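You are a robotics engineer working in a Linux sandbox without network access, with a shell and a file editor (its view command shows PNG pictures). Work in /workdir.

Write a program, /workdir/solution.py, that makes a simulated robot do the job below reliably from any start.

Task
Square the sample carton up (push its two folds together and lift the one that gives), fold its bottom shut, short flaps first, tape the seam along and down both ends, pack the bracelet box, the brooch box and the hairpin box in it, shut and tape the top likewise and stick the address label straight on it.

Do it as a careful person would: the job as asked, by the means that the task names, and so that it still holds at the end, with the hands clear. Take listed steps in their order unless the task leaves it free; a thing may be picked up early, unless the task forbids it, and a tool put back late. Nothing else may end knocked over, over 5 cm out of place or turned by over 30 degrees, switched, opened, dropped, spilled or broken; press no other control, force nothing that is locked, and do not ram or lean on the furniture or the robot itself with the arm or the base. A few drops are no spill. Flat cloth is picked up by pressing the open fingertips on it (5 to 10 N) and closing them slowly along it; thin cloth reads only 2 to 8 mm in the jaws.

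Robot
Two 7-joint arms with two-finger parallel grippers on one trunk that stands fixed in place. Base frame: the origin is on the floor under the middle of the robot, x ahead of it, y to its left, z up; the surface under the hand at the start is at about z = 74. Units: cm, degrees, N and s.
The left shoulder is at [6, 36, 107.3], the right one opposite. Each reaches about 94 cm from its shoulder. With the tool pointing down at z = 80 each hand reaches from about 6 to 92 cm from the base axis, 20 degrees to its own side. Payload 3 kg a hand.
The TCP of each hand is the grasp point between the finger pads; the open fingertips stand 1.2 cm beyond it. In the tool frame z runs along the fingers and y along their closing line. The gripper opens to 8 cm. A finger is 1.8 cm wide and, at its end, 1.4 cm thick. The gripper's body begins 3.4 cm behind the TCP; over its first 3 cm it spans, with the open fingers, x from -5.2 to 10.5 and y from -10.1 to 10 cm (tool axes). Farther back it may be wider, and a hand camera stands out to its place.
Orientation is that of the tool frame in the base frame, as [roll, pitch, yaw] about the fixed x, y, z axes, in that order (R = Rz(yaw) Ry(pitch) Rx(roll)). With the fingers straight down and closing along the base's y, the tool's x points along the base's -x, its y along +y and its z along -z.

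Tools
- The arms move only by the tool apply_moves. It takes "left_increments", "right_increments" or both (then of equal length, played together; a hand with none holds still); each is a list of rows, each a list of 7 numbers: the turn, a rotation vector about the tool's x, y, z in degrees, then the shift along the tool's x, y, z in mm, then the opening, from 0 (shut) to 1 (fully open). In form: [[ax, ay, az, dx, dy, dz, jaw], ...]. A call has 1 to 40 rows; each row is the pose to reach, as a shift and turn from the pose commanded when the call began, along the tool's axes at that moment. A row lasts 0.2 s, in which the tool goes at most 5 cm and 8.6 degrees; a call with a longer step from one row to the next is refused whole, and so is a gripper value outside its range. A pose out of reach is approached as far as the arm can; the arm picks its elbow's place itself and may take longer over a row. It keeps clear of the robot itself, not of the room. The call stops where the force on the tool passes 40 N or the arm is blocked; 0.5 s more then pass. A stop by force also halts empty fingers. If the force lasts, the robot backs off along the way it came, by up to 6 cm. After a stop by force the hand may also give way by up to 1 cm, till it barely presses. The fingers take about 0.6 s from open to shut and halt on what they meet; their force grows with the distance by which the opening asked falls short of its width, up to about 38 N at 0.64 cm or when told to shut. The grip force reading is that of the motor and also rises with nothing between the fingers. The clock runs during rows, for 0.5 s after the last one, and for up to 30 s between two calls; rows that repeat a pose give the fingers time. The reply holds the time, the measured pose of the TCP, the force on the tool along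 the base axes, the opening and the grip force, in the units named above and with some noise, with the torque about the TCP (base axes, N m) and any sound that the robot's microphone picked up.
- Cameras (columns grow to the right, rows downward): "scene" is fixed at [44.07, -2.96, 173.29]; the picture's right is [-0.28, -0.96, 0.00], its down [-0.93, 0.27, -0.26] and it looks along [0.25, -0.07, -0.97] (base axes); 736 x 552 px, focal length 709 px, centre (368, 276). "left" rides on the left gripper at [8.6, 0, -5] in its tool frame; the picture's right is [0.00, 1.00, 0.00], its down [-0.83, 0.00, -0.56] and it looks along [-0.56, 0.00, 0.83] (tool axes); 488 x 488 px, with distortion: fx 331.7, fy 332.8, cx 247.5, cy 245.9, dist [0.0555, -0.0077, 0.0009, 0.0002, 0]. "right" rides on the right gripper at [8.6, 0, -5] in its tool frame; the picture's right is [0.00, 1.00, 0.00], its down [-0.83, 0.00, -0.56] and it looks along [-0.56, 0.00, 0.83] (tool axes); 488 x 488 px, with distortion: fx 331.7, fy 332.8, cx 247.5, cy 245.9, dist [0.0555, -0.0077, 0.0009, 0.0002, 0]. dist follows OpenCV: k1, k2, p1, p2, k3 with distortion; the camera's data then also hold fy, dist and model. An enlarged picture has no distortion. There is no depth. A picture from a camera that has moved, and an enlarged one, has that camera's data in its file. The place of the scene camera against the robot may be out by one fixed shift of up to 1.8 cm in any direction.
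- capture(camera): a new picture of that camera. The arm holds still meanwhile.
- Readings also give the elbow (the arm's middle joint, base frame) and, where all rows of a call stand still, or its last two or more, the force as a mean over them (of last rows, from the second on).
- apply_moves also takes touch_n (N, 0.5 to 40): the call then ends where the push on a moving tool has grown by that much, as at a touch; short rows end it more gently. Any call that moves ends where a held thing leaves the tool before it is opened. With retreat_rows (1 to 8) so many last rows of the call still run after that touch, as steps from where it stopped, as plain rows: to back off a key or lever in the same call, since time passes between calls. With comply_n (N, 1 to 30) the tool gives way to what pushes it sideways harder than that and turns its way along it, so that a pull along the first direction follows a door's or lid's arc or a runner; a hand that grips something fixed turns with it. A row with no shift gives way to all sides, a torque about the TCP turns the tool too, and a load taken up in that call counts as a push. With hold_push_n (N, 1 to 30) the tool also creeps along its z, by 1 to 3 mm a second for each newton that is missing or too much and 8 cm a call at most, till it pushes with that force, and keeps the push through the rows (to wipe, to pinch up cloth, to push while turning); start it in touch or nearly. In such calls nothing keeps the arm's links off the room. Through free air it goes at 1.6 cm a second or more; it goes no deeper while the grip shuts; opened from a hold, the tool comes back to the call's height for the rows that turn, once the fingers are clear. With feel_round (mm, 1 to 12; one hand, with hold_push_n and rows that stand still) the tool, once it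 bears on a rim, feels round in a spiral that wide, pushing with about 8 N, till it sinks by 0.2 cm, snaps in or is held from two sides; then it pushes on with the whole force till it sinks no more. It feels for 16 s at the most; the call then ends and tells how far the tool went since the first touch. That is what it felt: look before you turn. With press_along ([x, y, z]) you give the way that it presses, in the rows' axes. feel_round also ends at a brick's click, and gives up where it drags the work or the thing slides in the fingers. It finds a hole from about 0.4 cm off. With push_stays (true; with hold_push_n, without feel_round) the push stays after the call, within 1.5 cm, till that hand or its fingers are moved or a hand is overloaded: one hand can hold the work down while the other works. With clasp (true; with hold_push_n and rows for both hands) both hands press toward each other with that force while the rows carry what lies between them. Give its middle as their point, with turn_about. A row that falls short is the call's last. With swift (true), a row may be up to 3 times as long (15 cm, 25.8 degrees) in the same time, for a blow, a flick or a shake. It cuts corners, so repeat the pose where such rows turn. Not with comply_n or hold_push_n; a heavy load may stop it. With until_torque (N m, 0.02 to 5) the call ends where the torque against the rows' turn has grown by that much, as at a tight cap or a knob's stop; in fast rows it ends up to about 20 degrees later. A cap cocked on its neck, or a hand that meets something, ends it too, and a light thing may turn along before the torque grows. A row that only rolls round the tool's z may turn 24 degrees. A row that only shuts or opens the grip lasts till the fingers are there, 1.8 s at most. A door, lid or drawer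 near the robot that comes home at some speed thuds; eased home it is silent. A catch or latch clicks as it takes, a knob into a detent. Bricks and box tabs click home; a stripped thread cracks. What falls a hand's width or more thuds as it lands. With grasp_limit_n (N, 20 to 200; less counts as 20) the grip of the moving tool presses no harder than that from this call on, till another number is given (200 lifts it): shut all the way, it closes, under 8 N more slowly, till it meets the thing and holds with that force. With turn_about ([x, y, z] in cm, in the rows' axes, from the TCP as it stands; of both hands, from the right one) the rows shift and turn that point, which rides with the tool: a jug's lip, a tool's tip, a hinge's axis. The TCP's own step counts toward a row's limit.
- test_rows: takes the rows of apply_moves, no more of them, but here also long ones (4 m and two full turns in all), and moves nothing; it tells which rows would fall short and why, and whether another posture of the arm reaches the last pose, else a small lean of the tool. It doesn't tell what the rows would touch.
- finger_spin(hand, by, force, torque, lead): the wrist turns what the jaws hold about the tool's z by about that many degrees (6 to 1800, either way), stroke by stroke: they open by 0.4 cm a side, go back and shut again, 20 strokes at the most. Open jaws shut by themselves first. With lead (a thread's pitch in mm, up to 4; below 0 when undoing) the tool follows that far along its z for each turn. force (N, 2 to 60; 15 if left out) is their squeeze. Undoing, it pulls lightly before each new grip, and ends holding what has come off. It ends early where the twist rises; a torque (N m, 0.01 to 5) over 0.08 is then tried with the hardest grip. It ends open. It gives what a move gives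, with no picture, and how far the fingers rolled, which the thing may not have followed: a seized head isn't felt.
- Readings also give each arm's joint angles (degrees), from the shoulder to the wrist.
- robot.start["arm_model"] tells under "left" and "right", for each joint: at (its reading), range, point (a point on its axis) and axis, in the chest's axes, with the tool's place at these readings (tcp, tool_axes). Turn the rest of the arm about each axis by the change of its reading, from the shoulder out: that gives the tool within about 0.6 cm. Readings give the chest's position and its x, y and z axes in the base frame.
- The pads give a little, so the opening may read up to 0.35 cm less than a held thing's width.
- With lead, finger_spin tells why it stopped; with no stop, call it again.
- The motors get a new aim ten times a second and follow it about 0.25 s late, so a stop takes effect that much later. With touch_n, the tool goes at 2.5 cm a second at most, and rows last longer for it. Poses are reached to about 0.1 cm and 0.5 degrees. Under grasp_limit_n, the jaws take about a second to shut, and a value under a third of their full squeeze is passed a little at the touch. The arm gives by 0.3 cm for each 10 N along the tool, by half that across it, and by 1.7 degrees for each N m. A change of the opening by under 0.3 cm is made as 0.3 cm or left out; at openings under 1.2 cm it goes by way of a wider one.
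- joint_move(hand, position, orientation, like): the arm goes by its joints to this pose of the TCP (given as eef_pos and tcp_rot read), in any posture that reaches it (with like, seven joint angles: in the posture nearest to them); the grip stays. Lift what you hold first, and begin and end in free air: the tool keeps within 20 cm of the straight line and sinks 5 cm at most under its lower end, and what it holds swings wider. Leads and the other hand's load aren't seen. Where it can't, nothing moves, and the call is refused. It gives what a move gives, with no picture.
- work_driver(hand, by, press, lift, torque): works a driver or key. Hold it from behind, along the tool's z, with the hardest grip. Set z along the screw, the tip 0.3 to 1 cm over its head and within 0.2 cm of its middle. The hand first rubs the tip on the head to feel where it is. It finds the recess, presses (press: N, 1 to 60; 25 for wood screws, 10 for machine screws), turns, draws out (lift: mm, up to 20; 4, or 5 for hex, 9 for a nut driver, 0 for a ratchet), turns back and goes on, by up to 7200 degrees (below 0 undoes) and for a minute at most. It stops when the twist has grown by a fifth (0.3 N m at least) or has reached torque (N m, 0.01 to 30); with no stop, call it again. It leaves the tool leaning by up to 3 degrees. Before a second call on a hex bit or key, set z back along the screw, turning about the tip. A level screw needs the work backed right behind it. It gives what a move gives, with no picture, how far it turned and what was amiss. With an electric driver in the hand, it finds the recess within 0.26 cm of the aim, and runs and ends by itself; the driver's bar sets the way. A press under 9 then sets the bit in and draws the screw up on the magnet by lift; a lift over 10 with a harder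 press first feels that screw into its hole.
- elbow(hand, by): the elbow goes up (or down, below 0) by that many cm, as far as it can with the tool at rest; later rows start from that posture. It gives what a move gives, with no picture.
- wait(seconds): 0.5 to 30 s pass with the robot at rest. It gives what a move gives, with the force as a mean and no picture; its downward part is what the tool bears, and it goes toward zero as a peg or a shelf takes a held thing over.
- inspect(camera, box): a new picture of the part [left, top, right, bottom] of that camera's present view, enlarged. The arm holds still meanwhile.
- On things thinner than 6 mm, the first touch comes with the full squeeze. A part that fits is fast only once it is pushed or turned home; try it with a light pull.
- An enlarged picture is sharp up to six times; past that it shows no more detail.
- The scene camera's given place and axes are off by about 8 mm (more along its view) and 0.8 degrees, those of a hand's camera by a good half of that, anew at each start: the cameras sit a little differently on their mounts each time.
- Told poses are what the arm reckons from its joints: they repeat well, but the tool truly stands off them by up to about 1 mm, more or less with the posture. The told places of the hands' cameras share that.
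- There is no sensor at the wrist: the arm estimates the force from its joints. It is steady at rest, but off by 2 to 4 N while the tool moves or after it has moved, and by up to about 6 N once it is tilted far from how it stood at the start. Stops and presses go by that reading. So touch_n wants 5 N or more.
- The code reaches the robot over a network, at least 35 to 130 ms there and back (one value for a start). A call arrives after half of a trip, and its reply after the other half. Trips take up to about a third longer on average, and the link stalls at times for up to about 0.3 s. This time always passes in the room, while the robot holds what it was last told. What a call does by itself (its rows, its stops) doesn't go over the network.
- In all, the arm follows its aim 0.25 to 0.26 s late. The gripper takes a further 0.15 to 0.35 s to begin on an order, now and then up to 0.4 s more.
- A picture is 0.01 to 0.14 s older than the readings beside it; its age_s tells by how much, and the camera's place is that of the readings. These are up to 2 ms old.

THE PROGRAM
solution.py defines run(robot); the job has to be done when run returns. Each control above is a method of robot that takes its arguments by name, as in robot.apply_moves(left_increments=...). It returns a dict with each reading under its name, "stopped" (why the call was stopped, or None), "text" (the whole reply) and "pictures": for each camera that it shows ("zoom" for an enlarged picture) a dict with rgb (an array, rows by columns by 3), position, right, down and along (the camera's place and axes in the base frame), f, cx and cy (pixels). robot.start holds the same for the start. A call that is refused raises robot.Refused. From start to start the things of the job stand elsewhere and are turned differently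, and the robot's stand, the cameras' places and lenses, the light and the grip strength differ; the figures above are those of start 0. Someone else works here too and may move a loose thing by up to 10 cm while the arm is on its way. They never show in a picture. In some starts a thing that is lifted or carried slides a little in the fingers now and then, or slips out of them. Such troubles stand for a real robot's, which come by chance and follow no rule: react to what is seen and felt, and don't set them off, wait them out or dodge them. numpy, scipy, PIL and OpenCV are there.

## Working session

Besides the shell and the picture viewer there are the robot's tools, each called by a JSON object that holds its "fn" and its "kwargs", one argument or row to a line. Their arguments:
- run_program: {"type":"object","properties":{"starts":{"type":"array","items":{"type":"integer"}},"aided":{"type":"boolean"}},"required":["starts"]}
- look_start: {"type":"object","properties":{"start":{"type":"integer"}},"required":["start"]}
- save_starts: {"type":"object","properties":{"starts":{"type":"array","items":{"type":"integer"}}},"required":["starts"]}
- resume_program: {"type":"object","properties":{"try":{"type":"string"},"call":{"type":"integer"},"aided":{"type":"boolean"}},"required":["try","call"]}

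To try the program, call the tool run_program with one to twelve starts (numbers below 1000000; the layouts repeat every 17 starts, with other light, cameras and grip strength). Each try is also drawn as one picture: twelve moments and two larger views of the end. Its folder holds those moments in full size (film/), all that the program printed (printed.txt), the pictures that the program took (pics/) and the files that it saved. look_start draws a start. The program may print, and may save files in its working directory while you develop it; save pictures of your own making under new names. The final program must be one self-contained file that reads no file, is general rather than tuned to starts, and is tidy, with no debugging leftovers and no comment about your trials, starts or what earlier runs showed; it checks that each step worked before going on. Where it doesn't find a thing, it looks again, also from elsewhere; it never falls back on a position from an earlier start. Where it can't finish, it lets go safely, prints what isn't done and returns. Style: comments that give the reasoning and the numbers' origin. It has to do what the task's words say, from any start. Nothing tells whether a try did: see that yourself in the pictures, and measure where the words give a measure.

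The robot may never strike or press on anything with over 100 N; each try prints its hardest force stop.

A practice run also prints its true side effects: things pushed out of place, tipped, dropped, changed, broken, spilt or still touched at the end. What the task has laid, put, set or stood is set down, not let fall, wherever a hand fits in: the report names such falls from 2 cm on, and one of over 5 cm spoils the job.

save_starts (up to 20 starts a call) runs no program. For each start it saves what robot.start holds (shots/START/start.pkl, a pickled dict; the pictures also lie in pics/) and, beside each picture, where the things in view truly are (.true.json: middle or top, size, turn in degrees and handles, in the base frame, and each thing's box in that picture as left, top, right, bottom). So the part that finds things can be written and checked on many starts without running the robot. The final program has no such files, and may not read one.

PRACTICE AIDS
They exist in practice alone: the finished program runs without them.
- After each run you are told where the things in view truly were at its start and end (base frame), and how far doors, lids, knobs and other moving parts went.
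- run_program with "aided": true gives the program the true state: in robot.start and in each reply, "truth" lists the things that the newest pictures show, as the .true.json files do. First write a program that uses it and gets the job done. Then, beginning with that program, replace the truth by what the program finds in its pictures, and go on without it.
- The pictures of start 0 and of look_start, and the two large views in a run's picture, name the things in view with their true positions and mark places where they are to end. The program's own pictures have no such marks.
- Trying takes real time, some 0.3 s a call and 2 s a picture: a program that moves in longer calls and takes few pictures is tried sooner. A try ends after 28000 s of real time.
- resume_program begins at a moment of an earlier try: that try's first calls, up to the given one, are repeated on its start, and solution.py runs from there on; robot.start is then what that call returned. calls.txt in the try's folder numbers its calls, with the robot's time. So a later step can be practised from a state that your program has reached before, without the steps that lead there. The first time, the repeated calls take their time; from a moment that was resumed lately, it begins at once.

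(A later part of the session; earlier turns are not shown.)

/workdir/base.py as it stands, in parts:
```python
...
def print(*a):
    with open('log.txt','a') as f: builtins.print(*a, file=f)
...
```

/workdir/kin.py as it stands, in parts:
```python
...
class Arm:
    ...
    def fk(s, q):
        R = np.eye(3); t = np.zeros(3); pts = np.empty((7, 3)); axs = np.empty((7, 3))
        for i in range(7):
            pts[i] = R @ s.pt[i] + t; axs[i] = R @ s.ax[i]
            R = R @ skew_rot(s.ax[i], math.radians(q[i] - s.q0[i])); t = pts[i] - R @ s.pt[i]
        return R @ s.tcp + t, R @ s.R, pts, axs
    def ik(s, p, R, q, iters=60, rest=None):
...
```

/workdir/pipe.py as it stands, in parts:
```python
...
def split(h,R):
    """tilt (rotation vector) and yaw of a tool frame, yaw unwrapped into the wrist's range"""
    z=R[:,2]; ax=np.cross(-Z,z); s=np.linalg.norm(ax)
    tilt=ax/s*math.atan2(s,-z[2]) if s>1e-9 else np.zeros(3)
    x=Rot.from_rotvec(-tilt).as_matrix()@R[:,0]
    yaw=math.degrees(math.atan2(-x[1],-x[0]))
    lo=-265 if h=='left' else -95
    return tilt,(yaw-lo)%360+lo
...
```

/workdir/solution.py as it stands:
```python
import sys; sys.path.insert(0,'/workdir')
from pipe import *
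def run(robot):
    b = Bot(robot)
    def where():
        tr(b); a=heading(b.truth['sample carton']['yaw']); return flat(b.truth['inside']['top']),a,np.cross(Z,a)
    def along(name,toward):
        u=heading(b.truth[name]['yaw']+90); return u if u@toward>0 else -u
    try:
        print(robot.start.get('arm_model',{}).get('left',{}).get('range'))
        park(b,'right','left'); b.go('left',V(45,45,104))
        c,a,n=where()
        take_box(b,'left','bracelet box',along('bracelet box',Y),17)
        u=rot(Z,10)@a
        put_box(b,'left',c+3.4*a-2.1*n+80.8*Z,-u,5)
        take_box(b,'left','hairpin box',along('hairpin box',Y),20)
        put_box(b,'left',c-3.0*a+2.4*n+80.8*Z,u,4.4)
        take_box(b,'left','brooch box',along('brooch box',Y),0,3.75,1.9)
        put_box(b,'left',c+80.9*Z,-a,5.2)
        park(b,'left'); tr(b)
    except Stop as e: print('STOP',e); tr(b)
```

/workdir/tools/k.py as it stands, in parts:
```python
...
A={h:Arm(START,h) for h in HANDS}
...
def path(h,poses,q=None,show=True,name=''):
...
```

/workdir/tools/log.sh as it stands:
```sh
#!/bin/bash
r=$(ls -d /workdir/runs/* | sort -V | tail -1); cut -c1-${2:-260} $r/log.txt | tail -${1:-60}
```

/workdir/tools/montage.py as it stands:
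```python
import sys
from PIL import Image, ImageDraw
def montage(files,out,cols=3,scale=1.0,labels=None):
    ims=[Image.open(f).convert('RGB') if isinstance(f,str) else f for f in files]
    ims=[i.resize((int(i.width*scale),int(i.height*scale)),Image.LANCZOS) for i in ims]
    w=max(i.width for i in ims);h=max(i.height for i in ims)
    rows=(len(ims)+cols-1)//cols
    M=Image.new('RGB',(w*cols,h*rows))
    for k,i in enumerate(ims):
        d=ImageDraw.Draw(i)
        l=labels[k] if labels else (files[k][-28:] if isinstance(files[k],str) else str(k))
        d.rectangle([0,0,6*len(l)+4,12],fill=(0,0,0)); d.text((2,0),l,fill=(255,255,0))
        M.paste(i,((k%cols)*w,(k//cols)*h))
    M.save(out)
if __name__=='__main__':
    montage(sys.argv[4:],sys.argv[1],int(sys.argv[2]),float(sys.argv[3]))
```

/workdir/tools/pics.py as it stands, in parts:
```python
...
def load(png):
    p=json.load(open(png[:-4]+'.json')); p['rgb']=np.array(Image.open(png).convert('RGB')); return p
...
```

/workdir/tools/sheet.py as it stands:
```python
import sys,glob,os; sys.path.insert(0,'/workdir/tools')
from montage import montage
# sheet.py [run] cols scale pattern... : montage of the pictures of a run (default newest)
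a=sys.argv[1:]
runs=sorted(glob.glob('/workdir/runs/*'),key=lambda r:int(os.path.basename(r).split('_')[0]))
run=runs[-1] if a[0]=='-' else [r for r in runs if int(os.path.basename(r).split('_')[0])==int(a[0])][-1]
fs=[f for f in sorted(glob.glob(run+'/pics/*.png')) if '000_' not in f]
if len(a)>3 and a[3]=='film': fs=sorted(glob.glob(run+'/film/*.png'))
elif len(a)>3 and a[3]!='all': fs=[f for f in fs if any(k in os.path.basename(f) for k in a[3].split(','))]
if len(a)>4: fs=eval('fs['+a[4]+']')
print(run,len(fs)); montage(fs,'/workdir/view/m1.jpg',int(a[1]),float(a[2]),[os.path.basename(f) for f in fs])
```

```bash
cd /workdir && tools/log.sh 70 200; python3 tools/sheet.py - 4 0.7 left
```

```text
[[-164.0, 164.0], [-99.0, 99.0], [-164.0, 164.0], [6.0, 174.0], [-164.0, 164.0], [-33.0, 179.0], [-209.0, 119.0]]
#1 t336.6 L [44.9 30.0 103.9] e0.1/0 F[0 -0 -0] w8.0/0 R [44.9 -45.0 104.0] e0.1/0 F[-0 1 -1] w8.0/0 
#2 t338.1 L [44.9 45.1 104.0] e0.1/0 F[0 -1 -1] w8.0/0 
   T C[61.7, -6.1, 79.0] y-57.0 t90 in[55.2, -10.2, 74.8] -57.0 bb=90 bt=-76 bw=93 rb=90 rt=1 rw=87
#4 t341.4 J L [66.1 3.4 100.1] e0.1/0 F[1 1 1] w8.0/0 [ 41.2  28.2 -10.7  90.7 -13.4  62.8 -82. ] 
#5 t344.4 L [66.0 3.4 81.2] e0.0/0 F[1 1 4] w7.3/0 
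#6 t345.7 L [66.6 2.9 79.2] e2.2/1 F[-1 1 2] w7.3/0 row 3 (left hand): the arm was blocked (forearm on something outside); the comm the left forearm leant on something, up to 41 N hardest press of bas
STOP stopped in row 3 (left hand): the arm was blocked (forearm on something outside); the commanded pose is now the measured one
   T C[60.8, -7.9, 78.7] y-45.0 t74 in[54.7, -14.0, 76.8] -45.0 bb=90 fb=90 ft=-94 lb=90 lt=3 lw=87 rb=90 rt=1 rw=87
/workdir/runs/050_start4 0Traceback (most recent call last):
  File "/workdir/tools/sheet.py", line 11, in <module>
    print(run,len(fs)); montage(fs,'/workdir/view/m1.jpg',int(a[1]),float(a[2]),[os.path.basename(f) for f in fs])
                        ~~~~~~~^^^^^^^^^^^^^^^^^^^^^^^^^^^^^^^^^^^^^^^^^^^^^^^^^^^^^^^^^^^^^^^^^^^^^^^^^^^^^^^^^^^
  File "/workdir/tools/montage.py", line 6, in montage
    w=max(i.width for i in ims);h=max(i.height for i in ims)
ValueError: max() iterable argument is empty
```

View /workdir/runs/050_start4/film.png

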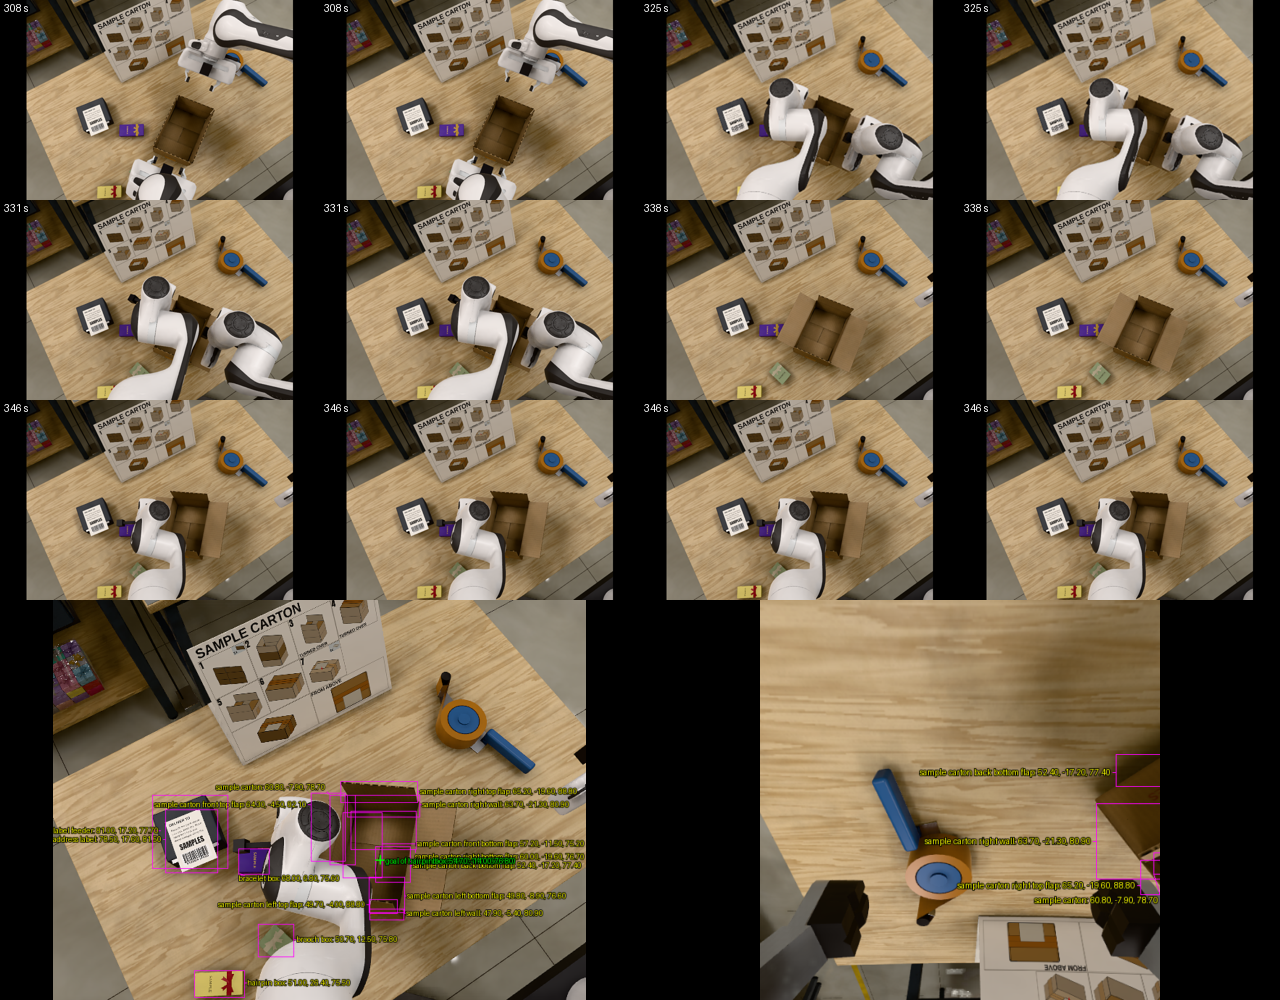

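```bash
cd /workdir && cat runs/050_start4/printed.txt | tail; grep -n "#6" runs/050_start4/log.txt; python3 -c "
import sys; sys.path.insert(0,'tools')
from k import *
p,R,pts,ax=A['left'].fk([41.2,28.2,-10.7,90.7,-13.4,62.8,-82.]); print(p,pts)
q,e=A['left'].ik(V(66,3.4,79.2),R,[41.2,28.2,-10.7,90.7,-13.4,62.8,-82.]); print(q,A['left'].fk(q)[2])
"
```

```text
7:#6 t345.7 L [66.6 2.9 79.2] e2.2/1 F[-1 1 2] w7.3/0 row 3 (left hand): the arm was blocked (forearm on something outside); the comm the left forearm leant on something, up to 41 N hardest press of base, trunk or arm so far: 38 N
[ 66.11   3.49 100.12] [[  5.99  36.   107.3 ]
 [  5.99  36.   107.3 ]
 [ 17.22  26.16 135.15]
 [ 23.61  22.61 131.32]
 [ 56.16   3.61 120.3 ]
 [ 56.16   3.61 120.3 ]
 [ 64.67   0.96 109.69]]
[ 40.35  46.56 -10.38  93.19 -13.94  42.63 -76.46] [[  5.99  36.   107.3 ]
 [  5.99  36.   107.3 ]
 [ 23.48  21.14 129.03]
 [ 28.69  18.66 123.14]
 [ 56.59   4.13  99.62]
 [ 56.59   4.13  99.62]
 [ 64.56   0.87  88.77]]
```

```bash
cd /workdir; python3 tools/layouts.py; python3 - <<'EOF'
import json,glob
for s in range(17):
    T={}
    for f in glob.glob(f'/workdir/shots/{s}/pics/*.true.json'):
        for t in json.load(open(f))['things']: T[t['name']]=t
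    print(s,*[f"{k.split()[0][:4]}({T[k]['centre'][0]:.0f},{T[k]['centre'][1]:.0f},{T[k]['yaw']:.0f})" if k in T else '-' for k in ('sample carton','bracelet box','brooch box','hairpin box','label feeder','blue tape gun','leaflet')])
EOF
```

```text
0 samp(65,-18,-82) brac(69,1,-71) broo(57,6,-169) hair(52,20,26) labe(76,19,-100) blue(67,-52,-23) -
1 - brac(64,-7,43) broo(50,20,-126) hair(49,7,39) labe(82,4,-65) blue(64,-63,-9) -
2 - brac(70,-5,139) broo(55,-10,152) hair(66,8,34) labe(87,-2,-84) - -
3 samp(73,-32,-86) brac(73,-12,-14) broo(64,-9,126) hair(70,9,-90) labe(87,-1,-92) - -
4 samp(66,-14,-93) brac(68,7,150) broo(52,12,-61) hair(51,26,151) labe(81,17,-98) blue(69,-51,13) -
5 samp(62,-18,-71) brac(72,8,-147) broo(57,6,-18) hair(60,28,-96) labe(85,13,-93) blue(65,-53,-8) -
6 samp(71,-32,-111) brac(60,-10,-139) broo(49,-10,-76) hair(57,13,-44) - - -
7 samp(76,-26,-102) brac(76,2,-4) broo(81,19,95) hair(54,-6,-114) - - -
8 samp(57,-30,-55) brac(47,-11,102) broo(65,2,123) hair(50,-0,126) labe(80,-0,-115) - -
9 - brac(68,-0,-85) broo(65,12,116) hair(66,22,-113) labe(94,12,-78) blue(78,-54,-3) leaf(103,-23,-85)
10 samp(65,-25,-94) brac(74,-2,-75) broo(65,14,-99) hair(51,-7,92) labe(88,9,-89) - -
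11 samp(77,-22,-99) brac(74,-0,-32) broo(63,-3,94) hair(74,14,-169) labe(91,9,-98) - -
12 samp(63,-24,-62) brac(67,-4,-69) broo(59,14,-2) hair(72,16,-143) - blue(77,-57,18) -
13 - brac(60,-7,-177) broo(46,0,-57) hair(83,21,166) labe(81,3,-96) - -
14 samp(60,-19,-101) brac(53,11,-41) broo(65,-1,37) hair(59,27,178) labe(83,9,-108) blue(63,-56,7) -
15 samp(68,-8,-91) brac(71,11,-99) broo(53,9,-12) hair(69,28,110) labe(88,10,-74) blue(70,-54,24) -
16 samp(70,-33,-108) brac(57,-14,70) broo(70,-9,-6) hair(69,7,11) labe(84,-0,-86) - -
```

View /workdir/view/m1.jpg

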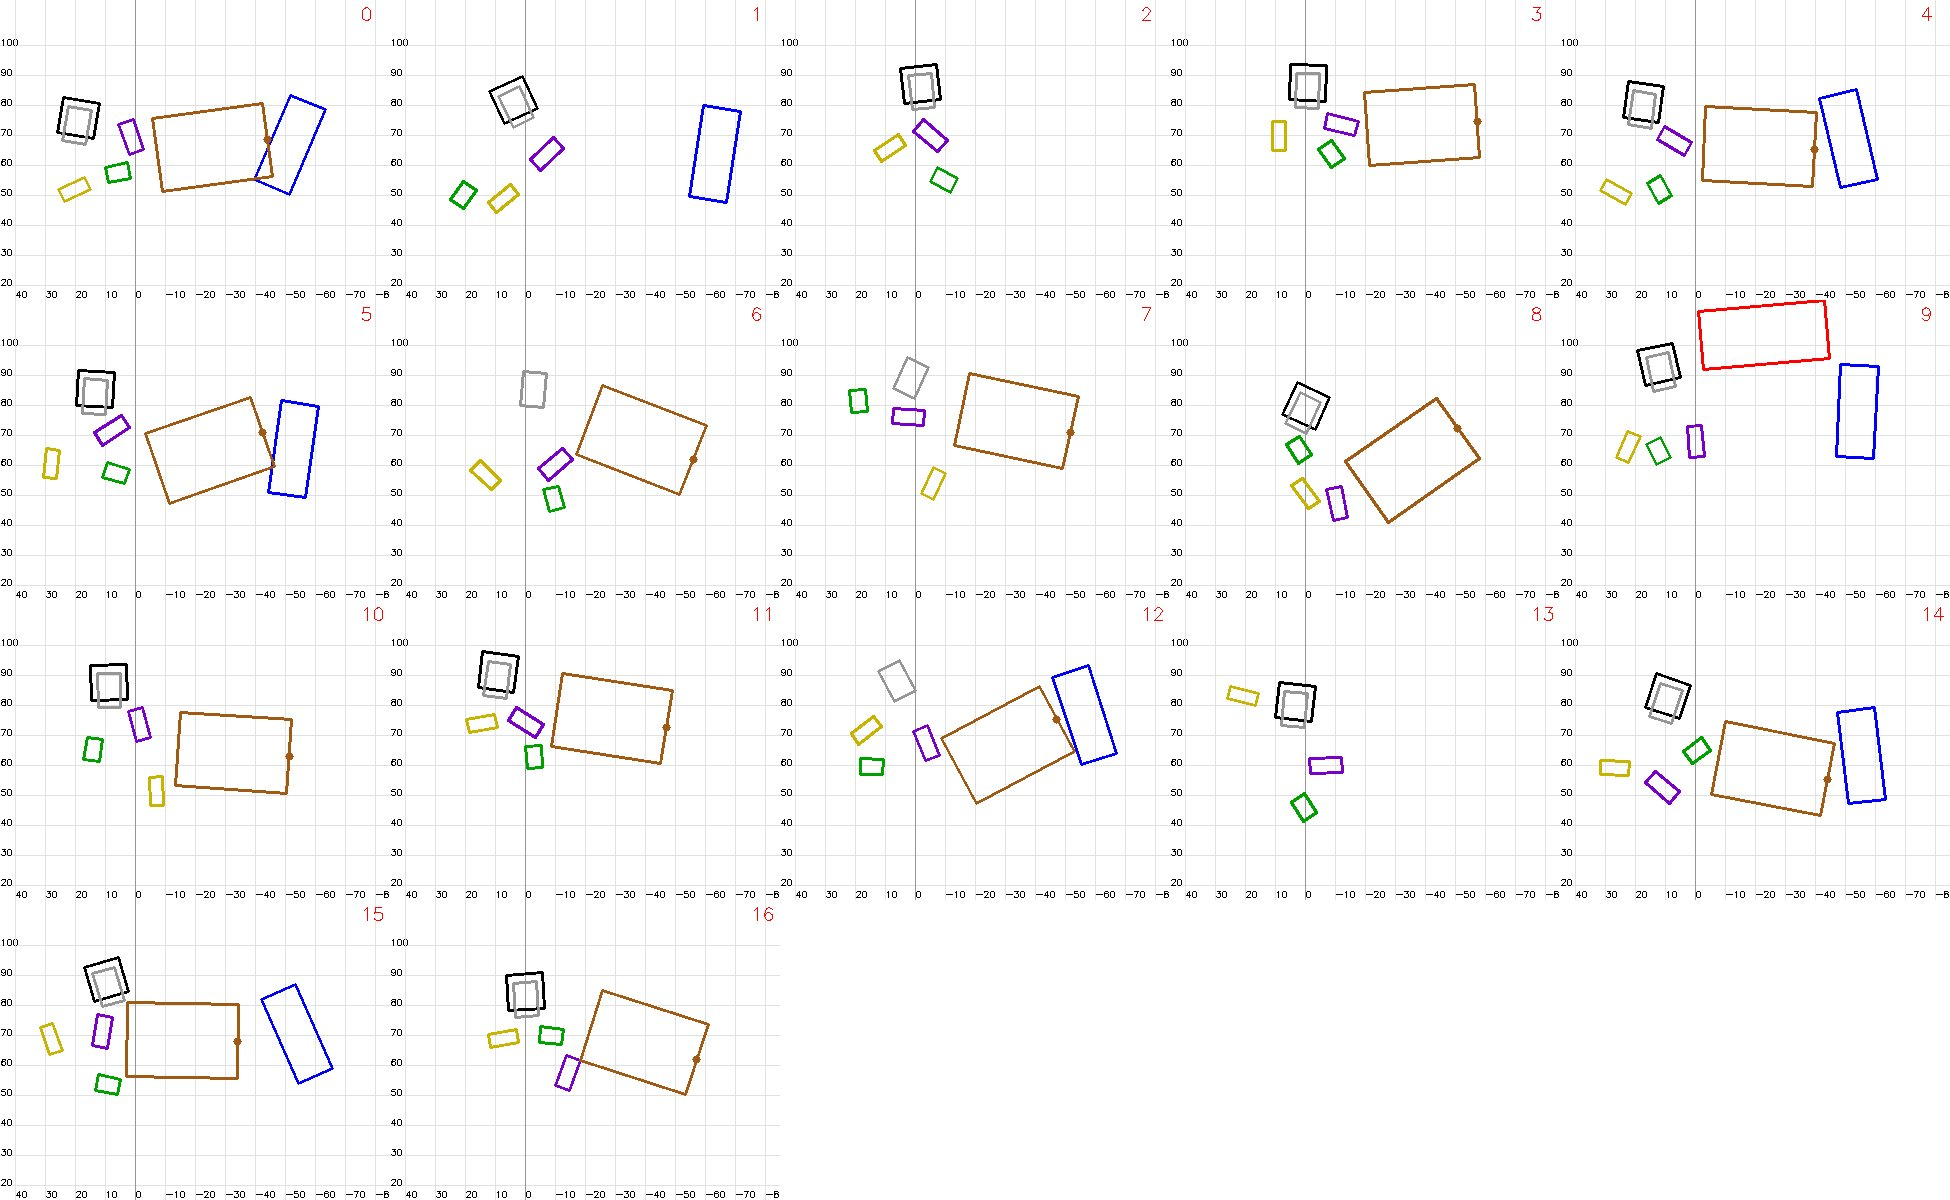

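```bash
cd /workdir && sed -i "s/along('bracelet box',Y)/along('bracelet box',-Y)/; s/along('hairpin box',Y)/along('hairpin box',-Y)/; s/along('brooch box',Y)/along('brooch box',-X)/; /arm_model/d" solution.py
```

```text
(no output)
```

{"fn": "resume_program", "kwargs": {
  "try": "049_start4",
  "call": 189,
  "aided": true
}}

```text
start 4: the program ran to its end; ended at 416 s after 49 calls; force stops 0; side effects: none; picture: runs/051_start4/film.png
truly, at the start (base frame, cm): sample carton middle [66.5, -14.0, 74.2], turned -93.0 degrees; bracelet box middle [68.0, 6.8, 75.6], turned 150.0 degrees; sample carton inside top [62.3, -13.8, 81.8], turned -93.0 degrees; brooch box middle [51.8, 11.8, 75.8], turned -61.0 degrees; hairpin box middle [51.0, 26.4, 75.5], turned 151.0 degrees; address label middle [78.5, 17.6, 81.5], turned -98.0 degrees; sample carton back bottom flap middle [57.1, -28.5, 75.1], turned to 0.0 degrees (shut 90.0, open 0.0); sample carton front bottom flap middle [57.9, -13.5, 74.2], turned to 0.0 degrees (shut 90.0, open 0.0); sample carton left bottom flap middle [58.5, -10.1, 74.8], turned to 0.0 degrees (shut 90.0, open 0.0); sample carton back wall middle [65.7, -29.0, 75.1], turned to 178.0 degrees (shut 90.0, open 0.0); sample carton left wall middle [66.7, -10.5, 74.8], turned to 2.0 degrees (shut 90.0, open 0.0); sample carton back top flap middle [74.3, -29.5, 75.1], turned to 0.0 degrees (shut 90.0, open 0.0); label feeder middle [81.0, 17.2, 77.7], turned -98.0 degrees; sample carton front top flap middle [75.2, -14.5, 74.2], turned to 0.0 degrees (shut 90.0, open 0.0); sample carton left top flap middle [75.0, -11.0, 74.8], turned to 0.0 degrees (shut 90.0, open 0.0); blue tape gun middle [68.7, -51.2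, 76.9], turned 13.0 degrees
truly, at the end (base frame, cm): sample carton middle [61.3, -5.8, 79.0], turned -56.0 degrees; bracelet box middle [53.4, -11.7, 76.3], turned 41.0 degrees; brooch box middle [55.2, -10.2, 79.7], turned -147.0 degrees; hairpin box middle [57.3, -8.1, 76.2], turned -136.0 degrees; address label middle [78.5, 17.6, 81.5], turned -98.0 degrees; sample carton back top flap middle [45.9, -17.0, 84.8], turned to -75.6 degrees (shut 90.0, open 0.0); sample carton right top flap middle [61.4, -19.6, 87.2], turned to 1.4 degrees (shut 90.0, open 0.0); sample carton left top flap middle [48.8, -1.1, 87.2], turned to -1.5 degrees (shut 90.0, open 0.0); blue tape gun middle [68.7, -51.2, 76.9], turned 13.0 degrees; sample carton right wall middle [61.4, -19.6, 79.0], turned to 87.4 degrees (shut 90.0, open 0.0); sample carton back wall middle [49.0, -15.0, 79.0], turned to 92.6 degrees (shut 90.0, open 0.0); sample carton left wall middle [48.9, -1.1, 79.0], turned to 87.4 degrees (shut 90.0, open 0.0); sample carton right bottom flap middle [59.2, -16.6, 74.6], turned to 89.9 degrees (shut 90.0, open 0.0); sample carton front top flap middle [64.4, -3.7, 84.8], turned to -74.1 degrees (shut 90.0, open 0.0); sample carton back bottom flap middle [52.2, -12.8, 74.2], turned to 90.2 degrees (shut 90.0, open 0.0)
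truly, parts that move: sample carton back bottom flap turns from 90 (shut) to 0 (open) degrees: 0 at the start, 0 to 90.3 on the way, 90.2 at the end; sample carton front bottom flap turns from 90 (shut) to 0 (open) degrees: 0 at the start, 0 to 90.3 on the way, 90.2 at the end; sample carton left bottom flap turns from 90 (shut) to 0 (open) degrees: 0 at the start, 0 to 90 on the way, 89.9 at the end; sample carton back wall turns from 90 (shut) to 0 (open) degrees: 178 at the start, 92.6 to 178 on the way, 92.6 at the end; sample carton left wall turns from 90 (shut) to 0 (open) degrees: 2 at the start, 2 to 87.4 on the way, 87.4 at the end; sample carton back top flap turns from 90 (shut) to 0 (open) degrees: 0 at the start, -83.8 to 0 on the way, -75.6 at the end; sample carton front top flap turns from 90 (shut) to 0 (open) degrees: 0 at the start, -82.9 to 0 on the way, -74.1 at the end; sample carton left top flap turns from 90 (shut) to 0 (open) degrees: 0 at the start, -2.1 to 1.5 on the way, -1.5 at the end
```

```bash
cd /workdir && tools/log.sh 70 200; python3 tools/sheet.py - 3 0.8 left
```

```text
#1 t336.6 L [45.0 29.9 103.9] e0.1/0 F[1 -0 0] w8.0/0 R [45.0 -45.0 104.0] e0.0/0 F[0 1 -0] w8.0/0 
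#2 t338.1 L [44.9 45.0 104.0] e0.1/0 F[0 -1 -0] w8.0/0 
   T C[61.7, -6.1, 79.0] y-57.0 t90 in[55.2, -10.2, 74.8] -57.0 bb=90 bt=-76 bw=93 rb=90 rt=1 rw=87
#4 t341.0 J L [69.9 10.2 100.0] e0.1/0 F[1 2 2] w8.0/0 [ 6.5 31.6 14.5 85.7  9.9 67.2 74.8] 
#5 t343.2 L [70.0 10.2 81.2] e0.0/0 F[1 0 -0] w7.3/0 
#6 t344.4 L [70.2 10.3 78.2] e1.1/2 F[-7 4 23] w7.3/0 
#7 t347.2 L [70.3 10.3 78.2] e1.1/3 F[-6 3 21] w4.8/16 
#8 t348.4 L [69.9 10.2 80.1] e0.1/0 F[-1 1 0] w4.8/17 
   T C[61.7, -6.1, 79.0] y-57.0 t90 in[55.2, -10.2, 74.8] -57.0 bb=90 fb=90 ft=-74 lb=90 lt=1 lw=87 rb=90 rt=1 rw=87
#9 t349.9 L [69.9 10.2 99.9] e0.1/0 F[-0 2 -0] w4.8/17 
#10 t352.4 J L [55.3 -14.2 100.0] e0.0/0 F[1 1 -2] w4.8/17 [44.9 31.2  0.9 84.7 -0.7 64.1 -0.8] 
#11 t353.4 L [55.3 -14.2 92.0] e0.0/0 F[1 1 2] w4.8/17 
   T C[60.7, -5.7, 79.0] y-54.0 t90 in[54.5, -10.3, 74.8] -54.0 bb=90 bt=-76 bw=93 fb=90 ft=-68 lt=1 lw=87 rb=90 rt=1 rw=87
#13 t355.2 L [55.3 -14.2 82.8] e0.0/0 F[1 1 1] w4.8/16 
#14 t356.9 L [55.3 -14.3 81.0] e0.2/0 F[0 1 6] w4.8/16 
   T C[60.7, -5.7, 79.0] y-54.0 t90 in[54.5, -10.3, 74.8] -54.0 bb=90 bt=-81 bw=93 fb=90 ft=-68 lb=90 lw=87 rb=90 rt=1 rw=87
#15 t358.9 L [55.3 -14.2 80.8] e0.0/0 F[1 2 3] w5.5/0 
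#16 t360.6 L [55.3 -14.2 97.9] e0.1/0 F[1 1 -0] w5.5/0 
   T C[60.7, -5.7, 79.0] y-54.0 t90 in[54.5, -10.3, 74.8] -54.0 bb=90 bt=-76 bw=93 fb=90 ft=-68 lt=1 lw=87 rb=90 rt=1 rw=87
bracelet box [53.0, -11.9, 76.3] 43.0 0
brooch box [50.7, 12.5, 75.8] -73.0 0
hairpin box [51.0, 26.4, 75.5] 151.0 0
#18 t362.0 L [55.3 -14.2 100.0] e0.1/0 F[-0 1 0] w6.8/0 
#19 t364.2 J L [52.6 29.5 100.0] e0.1/0 F[-1 1 1] w6.8/0 [ 20.1  -3.  -17.9 132.3  19.4  61.2  52.5] 
#20 t365.8 L [52.7 29.4 81.0] e0.0/0 F[0 0 0] w6.8/0 
#21 t366.9 L [52.7 29.4 76.9] e0.1/0 F[0 2 1] w6.8/0 
#22 t369.1 L [52.7 29.4 76.9] e0.1/0 F[0 2 1] w4.3/16 
#23 t370.2 L [52.6 29.4 79.9] e0.1/0 F[-1 1 -1] w4.3/16 
   T C[60.7, -5.7, 79.0] y-54.0 t90 in[54.5, -10.3, 74.8] -54.0 bt=-76 bw=93 fb=90 ft=-68 lb=90 lt=1 lw=87 rt=1
#24 t371.8 L [52.6 29.4 100.0] e0.0/0 F[1 2 -1] w4.3/17 
#25 t378.1 J L [55.6 -6.4 100.0] e0.0/0 F[-0 2 -1] w4.3/16 [  26.3   22.3   16.1   99.8   -7.1   58.7 -181.7] 
#26 t379.0 L [55.6 -6.4 92.0] e0.0/0 F[-0 1 0] w4.3/17 
   T C[60.7, -5.7, 79.0] y-54.0 t90 in[54.5, -10.3, 74.8] -54.0 bb=90 bt=-76 bw=93 fb=90 ft=-68 lb=90 lt=1 lw=87 rt=1 rw=87
#28 t380.6 L [55.6 -6.4 82.7] e0.1/0 F[-0 2 0] w4.3/17 
#29 t382.4 L [55.6 -6.4 80.8] e0.0/0 F[-1 -1 2] w4.3/17 
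   T C[60.8, -5.6, 79.0] y-54.0 t88 in[54.5, -10.2, 75.1] -54.0 bb=90 bt=-76 bw=93 fb=90 ft=-83 lb=90 lt=1 lw=87 rb=90 rw=87
#30 t384.3 L [55.5 -6.4 80.8] e0.1/1 F[-0 -0 3] w4.9/0 
#31 t386.1 L [55.6 -6.3 97.9] e0.1/0 F[0 1 0] w4.9/0 
   T C[61.1, -5.3, 79.0] y-54.0 t90 in[54.9, -9.8, 74.8] -54.0 bb=90 bt=-75 bw=93 fb=90 ft=-74 lb=90 lt=1 lw=87 rt=1 rw=87
bracelet box [53.3, -11.5, 76.3] 43.0 0
brooch box [50.7, 12.5, 75.8] -73.0 0
hairpin box [57.2, -7.8, 76.2] -134.0 0
#33 t387.4 L [55.6 -6.4 99.9] e0.1/0 F[-0 1 0] w7.6/0 
#34 t393.5 J L [50.7 12.4 100.0] e0.1/0 F[-0 0 1] w7.6/0 [ 28.3  -2.2  -0.5 132.3  -0.1  49.7  44.9] 
#35 t395.0 L [50.7 12.5 80.9] e0.0/0 F[-1 1 1] w7.6/0 
#36 t396.2 L [50.7 12.5 76.8] e0.1/0 F[-0 0 1] w7.6/0 
#37 t398.8 L [50.6 12.5 76.8] e0.1/0 F[-0 0 0] w5.1/16 
#38 t400.1 L [50.7 12.5 79.9] e0.0/0 F[0 1 -1] w5.1/16 
   T C[61.5, -6.0, 79.0] y-56.0 t90 in[55.1, -10.3, 74.8] -56.0 bb=90 bt=-75 bw=93 fb=90 ft=-74 lb=90 lt=2 lw=87 rb=90
#39 t401.6 L [50.7 12.4 100.0] e0.1/0 F[-1 1 -0] w5.1/17 
#40 t403.7 J L [55.2 -10.2 100.0] e0.0/0 F[1 2 0] w5.1/16 [ 42.3  25.5   1.1  93.8  -0.5  60.4 -13.5] 
#41 t404.7 L [55.2 -10.2 92.0] e0.1/0 F[-1 0 0] w5.1/16 
   T C[61.5, -6.0, 79.0] y-56.0 t90 in[55.1, -10.3, 74.8] -56.0 bb=90 bt=-75 bw=93 fb=90 ft=-74 lb=90 lt=2 lw=87 rt=1 rw=87
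#43 t406.3 L [55.2 -10.2 82.9] e0.0/0 F[1 -0 -0] w5.1/16 
#44 t408.1 L [55.2 -10.2 81.0] e0.1/0 F[-1 1 2] w5.1/16 
   T C[61.4, -5.8, 79.0] y-56.0 t90 in[55.0, -10.2, 74.8] -56.0 bb=90 bt=-75 bw=93 fb=90 ft=-75 lb=90 lt=-2 lw=87 rb=90 rw=87
#45 t410.0 L [55.2 -10.2 80.9] e0.0/0 F[-0 1 5] w5.7/0 
#46 t411.9 L [55.2 -10.2 98.0] e0.0/0 F[0 1 -0] w5.7/0 
   T C[61.3, -5.8, 79.0] y-56.0 t90 in[55.0, -10.1, 74.8] -56.0 bb=90 bt=-76 bw=93 fb=90 ft=-74 lb=90 lt=-2 lw=87 rt=1 rw=87
bracelet box [53.4, -11.7, 76.3] 41.0 0
brooch box [55.2, -10.2, 79.7] -147.0 0
hairpin box [57.3, -8.1, 76.2] -136.0 0
#48 t415.9 L [45.0 30.0 104.0] e0.0/0 F[-0 1 -0] w5.7/0 
   T C[61.3, -5.8, 79.0] y-56.0 t90 bb=90 bt=-76 bw=93 ft=-74 lt=-2 lw=87 rb=90 rt=1 rw=87
/workdir/runs/051_start4 6
```

View /workdir/view/m1.jpg

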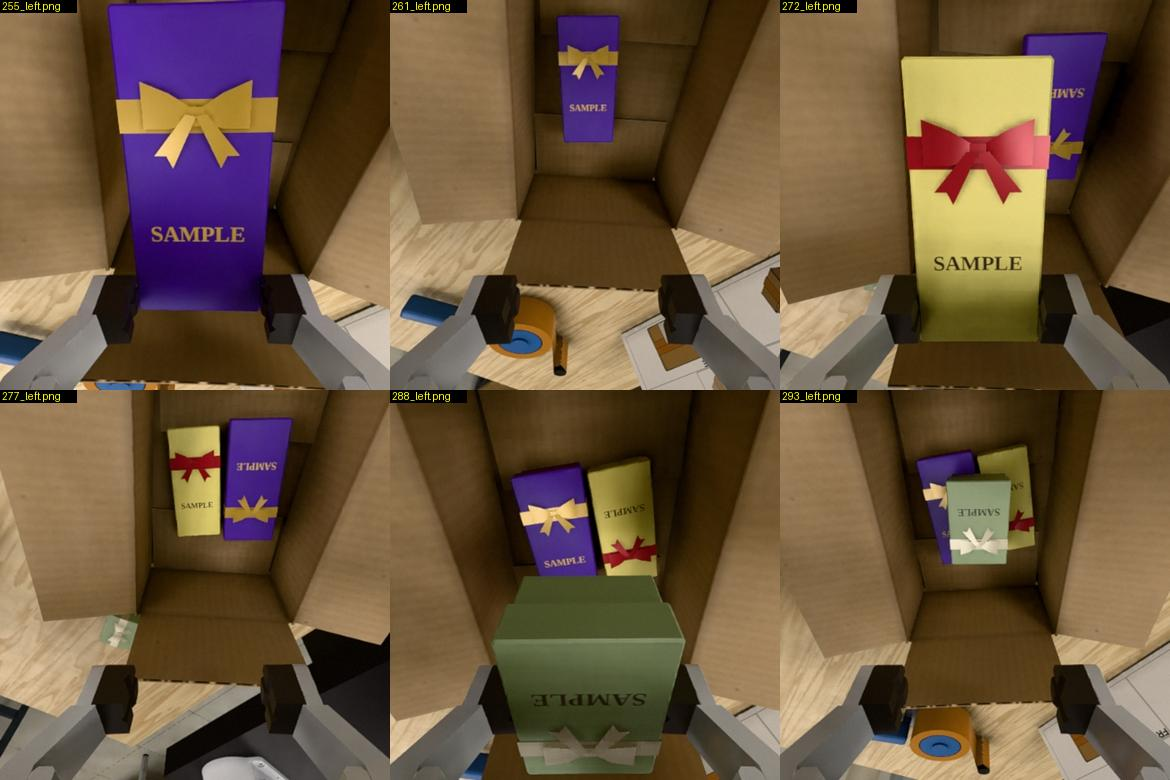

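```bash
cd /workdir; for r in 032 033 037 039 043 047; do echo "== $r"; sed -n '4,$p' runs/${r}_start4/solution.py; done; tail -2 runs/051_start4/calls.txt | cut -c1-100
```

```text
== 032
    b = Bot(robot)
    try:
        tr(b); f=b.truth['back bottom flap']; a=heading(b.truth['sample carton']['yaw']); c=flat(f['pivot'])-7.5*np.cross(Z,a)
        square(b,c,a,28)
        short(b,'left',c,a,91.2,0.4*np.cross(Z,a)); tr(b)
        fence(b,'left',c,a,91.2)
        b.grip('right',0.3,hold=2); b.by('right',7*Z); 
        ok(fly(b,104,right=(c+14.5*a+91*Z,push(-a,62),1))); print(b.joints('right'),b.joints('left')); tr(b)
        short(b,'right',c,-a,91.2); fence(b,'right',c,-a,91.2); tr(b)
    except Stop as e: print('STOP',e); tr(b)
== 033
    b = Bot(robot)
    try:
        tr(b); a=heading(b.truth['sample carton']['yaw']); n=np.cross(Z,a); c=flat(b.truth['inside']['top'])
        ok(b.move(left=(b.cmd['left'][0]-3*a,),right=(b.cmd['right'][0]+3*a,)))
        both=lambda inner,dz,gap=None,skew=12: dict(left=crease_pose(c,a,n,91.2,inner,dz,gap,skew),right=crease_pose(c,-a,n,91.2,inner,dz,gap,skew))
        ok(fly(b,100,**both(2.4,6,8))); tr(b)
        for seq in ([(2.4,-2,8)],[(2.4,-2,8),(1.3,-2,None)],[(2.4,-2,8),(1.3,-2,None),(0.6,-2,None)]):
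            for s in seq: ok(b.move(**both(*s),step=1,hold=3)); tr(b,None)
            ok(b.move(**both(2.6,-2,8),step=1,hold=3))
            ok(b.move(**both(2.6,5,8),step=1,hold=3)); tr(b)
    except Stop as e: print('STOP',e); tr(b)
== 037
    b = Bot(robot)
    def where():
        tr(b); a=heading(b.truth['sample carton']['yaw']); return flat(b.truth['inside']['top']),a,np.cross(Z,a)
    try:
        c,a,n=where()
        vise(b,c,a,91.2,at=2); tr(b); print(b.joints('left'),b.joints('right'))
        b.by('left',5*Z+3*n); tr(b,None)
        ok(hop(b,106,left=hold_pose(c,a,91.2,4,6.5,-14))); tr(b)
        for off,dz in ((4,6.5),(1.5,5.5),(0,4),(0,1.7)):
            ok(b.go('left',*hold_pose(c,a,91.2,off,dz),step=0.7)); tr(b,None)
        b.by('right',6*Z-3*n); park(b,'right'); tr(b)
    except Stop as e: print('STOP',e); tr(b)
== 039
    b = Bot(robot)
    def where():
        tr(b); a=heading(b.truth['sample carton']['yaw']); return flat(b.truth['inside']['top']),a,np.cross(Z,a)
    try:
        c,a,n=where()
        b.move(left=(b.cmd['left'][0]-0.7*Z,),right=(b.cmd['right'][0]-0.7*Z,),hold=2); tr(b,None)
        b.move(left=(b.cmd['left'][0]+8*Z+3*n,),right=(b.cmd['right'][0]+8*Z-3*n,)); tr(b,None)
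        park(b,'right')
        H=lambda z: (c-8*a+(91.56+1.2+z)*Z,frame_zx(lean(a,15),-a),0.6)
        ok(hop(b,106,left=H(6)))
        for z in (3,1,0,-0.5): b.go('left',*H(z),step=0.5); tr(b,None)
        print(b.joints('left'))
        take_gun(b,dict(centre=[68.7,-51.2],yaw=13)); t=-a; top=91.56
        G=lambda s,z,L: gun_pose(c+s*t+(top+z)*Z,t,L,GRIP)
        ok(b.go('right',*G(-18,2,-10))); print(b.joints('right'))
        ok(b.go('right',*G(-14,-5,-10))); b.cap('right')
        b.go('right',*G(-11,-5,-10),touch_n=7,step=0.4); tr(b); gt(b)
        p=b.cmd['right'][0]; s0=(p-G(0,-5,-10)[0])@t+0.15; print('s0',s0)
        ok(b.go('right',*G(s0,-5,-10),hold=2))
        ok(b.go('right',*G(s0,-2,-10),step=0.5)); tr(b,None); b.cap('right')
        ok(b.go('right',*G(s0,0,-10),step=0.5)); tr(b,None)
        ok(b.move(right=[G(s0+1.2-1.2*math.cos(k),1.05*math.sin(k),-10) for k in (.4,.8,1.2,1.57)],step=0.4)); tr(b,None)
        ok(b.go('right',*G(-8,1.0,-5),step=0.5)); tr(b); b.cap('right')
        ok(b.go('right',*G(-3,1.0,-5),step=0.5)); tr(b); b.cap('right'); b.cap('left'); print(b.last['text'])
    except Stop as e: print('STOP',e); tr(b)
== 043
    b = Bot(robot); b.jaw['right']=0
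    def where():
        tr(b); a=heading(b.truth['sample carton']['yaw']); return flat(b.truth['inside']['top']),a,np.cross(Z,a)
    try:
        c,a,n=where(); t=-a; top=91.56; GRIP=grip_T(23.4,3.3,0)
        b.by('left',-0.5*Z); tr(b,None)
        G=lambda s,z,L: gun_pose(c+s*t+(top+z)*Z,t,L,GRIP)
        ok(b.jmove('right',*G(-20,4,0),like=[-68,79,84,120,-145,25,70])); b.cap(); gt(b)
        ok(b.go('right',*G(-14.5,-5,0))); print(b.joints('right'))
        ok(b.go('right',*G(-13,-5,0),step=0.4,hold=2))
        for s in (-12.6,-12.3,-12.0): ok(b.go('right',*G(s,-5,0),step=0.4,hold=2))
        ok(b.go('right',*G(-12.0,-2.5,0),step=0.5)); ok(b.go('right',*G(-12.0,-0.5,0),step=0.5))
        ok(b.move(right=[G(-12,0.4,0),G(-11.6,1.0,0),G(-11,1.25,0),G(-10,1.1,0)],step=0.4))
        ok(b.go('right',*G(-2,1.1,0),step=0.7)); print(b.joints('right'))
        b.by('left',6*Z); tr(b,None)
        pv,Rv=view_pose(c+12*t+90*Z,-n-0.3*t-0.7*Z,30,t)
        ok(b.jmove('left',V(50,25,110),DOWN,like('left',V(50,25,110),DOWN)))
        ok(b.jmove('left',pv,Rv,like('left',pv,Rv))); b.cap('left'); tr(b)
        ok(b.go('right',*G(5,1.1,0),step=0.7)); print(b.joints('right')); tr(b,None)
        ok(b.go('right',*G(10.5,1.1,0),step=0.7)); print(b.joints('right')); b.cap('left'); tr(b)
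        ok(b.go('right',*G(14,1.1,0),step=0.7)); b.cap('left'); tr(b,None)
        ok(b.go('right',*G(17,1.1,0),step=0.7)); b.cap('left'); tr(b,None)
        ok(b.go('right',*G(17,-3,0),step=0.7)); b.cap('left'); tr(b,None)
        ok(b.go('right',*G(14,-6,0),step=0.7)); b.cap('left'); tr(b,None)
    except Stop as e: print('STOP',e); tr(b)
== 047
    b = Bot(robot); b.jaw['right']=0
    try:
        c=V(55.9,-8.7,0); a=heading(-59); n=np.cross(Z,a); t=-a; top=91.56; GRIP=grip_T(23.4,3.3,0)
        G=lambda s,z,L: gun_pose(c+s*t+(top+z)*Z,t,L,GRIP)
        H=lambda z: (c+2*t+6.3*n+(top+1.5+z)*Z,push(-n,35),0.6)
        for q in ((11.5,1.0,55),(12.3,0.6,62),(12.3,-0.2,66),(11.6,-0.9,66),(11.2,-2,66),(11.2,-3,66),(10.7,-4,66),(10.7,-5,66)): ok(b.go('right',*G(*q),step=0.4,turn=2,hold=2))
        b.cap(); gt(b); print(b.joints('right'))
        for L,s in ((54,11.4),(46,11.5),(38,11.7),(34,11.9)): ok(b.go('right',*G(s,-5,L),step=0.5,turn=2,hold=2))
        ok(b.go('right',*G(15,-5,30),step=0.5,hold=2)); ok(b.go('right',*G(18,3,30),step=1,hold=2)); ok(b.go('right',*G(0,12,0)))
        b.by('left',8*Z); 
        pv,Rv=view_pose(c+12*t+90*Z,-0.5*n-t-0.7*Z,24,t)
        ok(b.jmove('left',pv,Rv,like('left',pv,Rv))); b.cap('left'); tr(b)
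    except Stop as e: print('STOP',e); tr(b)
237 415.9 s apply_moves
238 415.9 s capture
```

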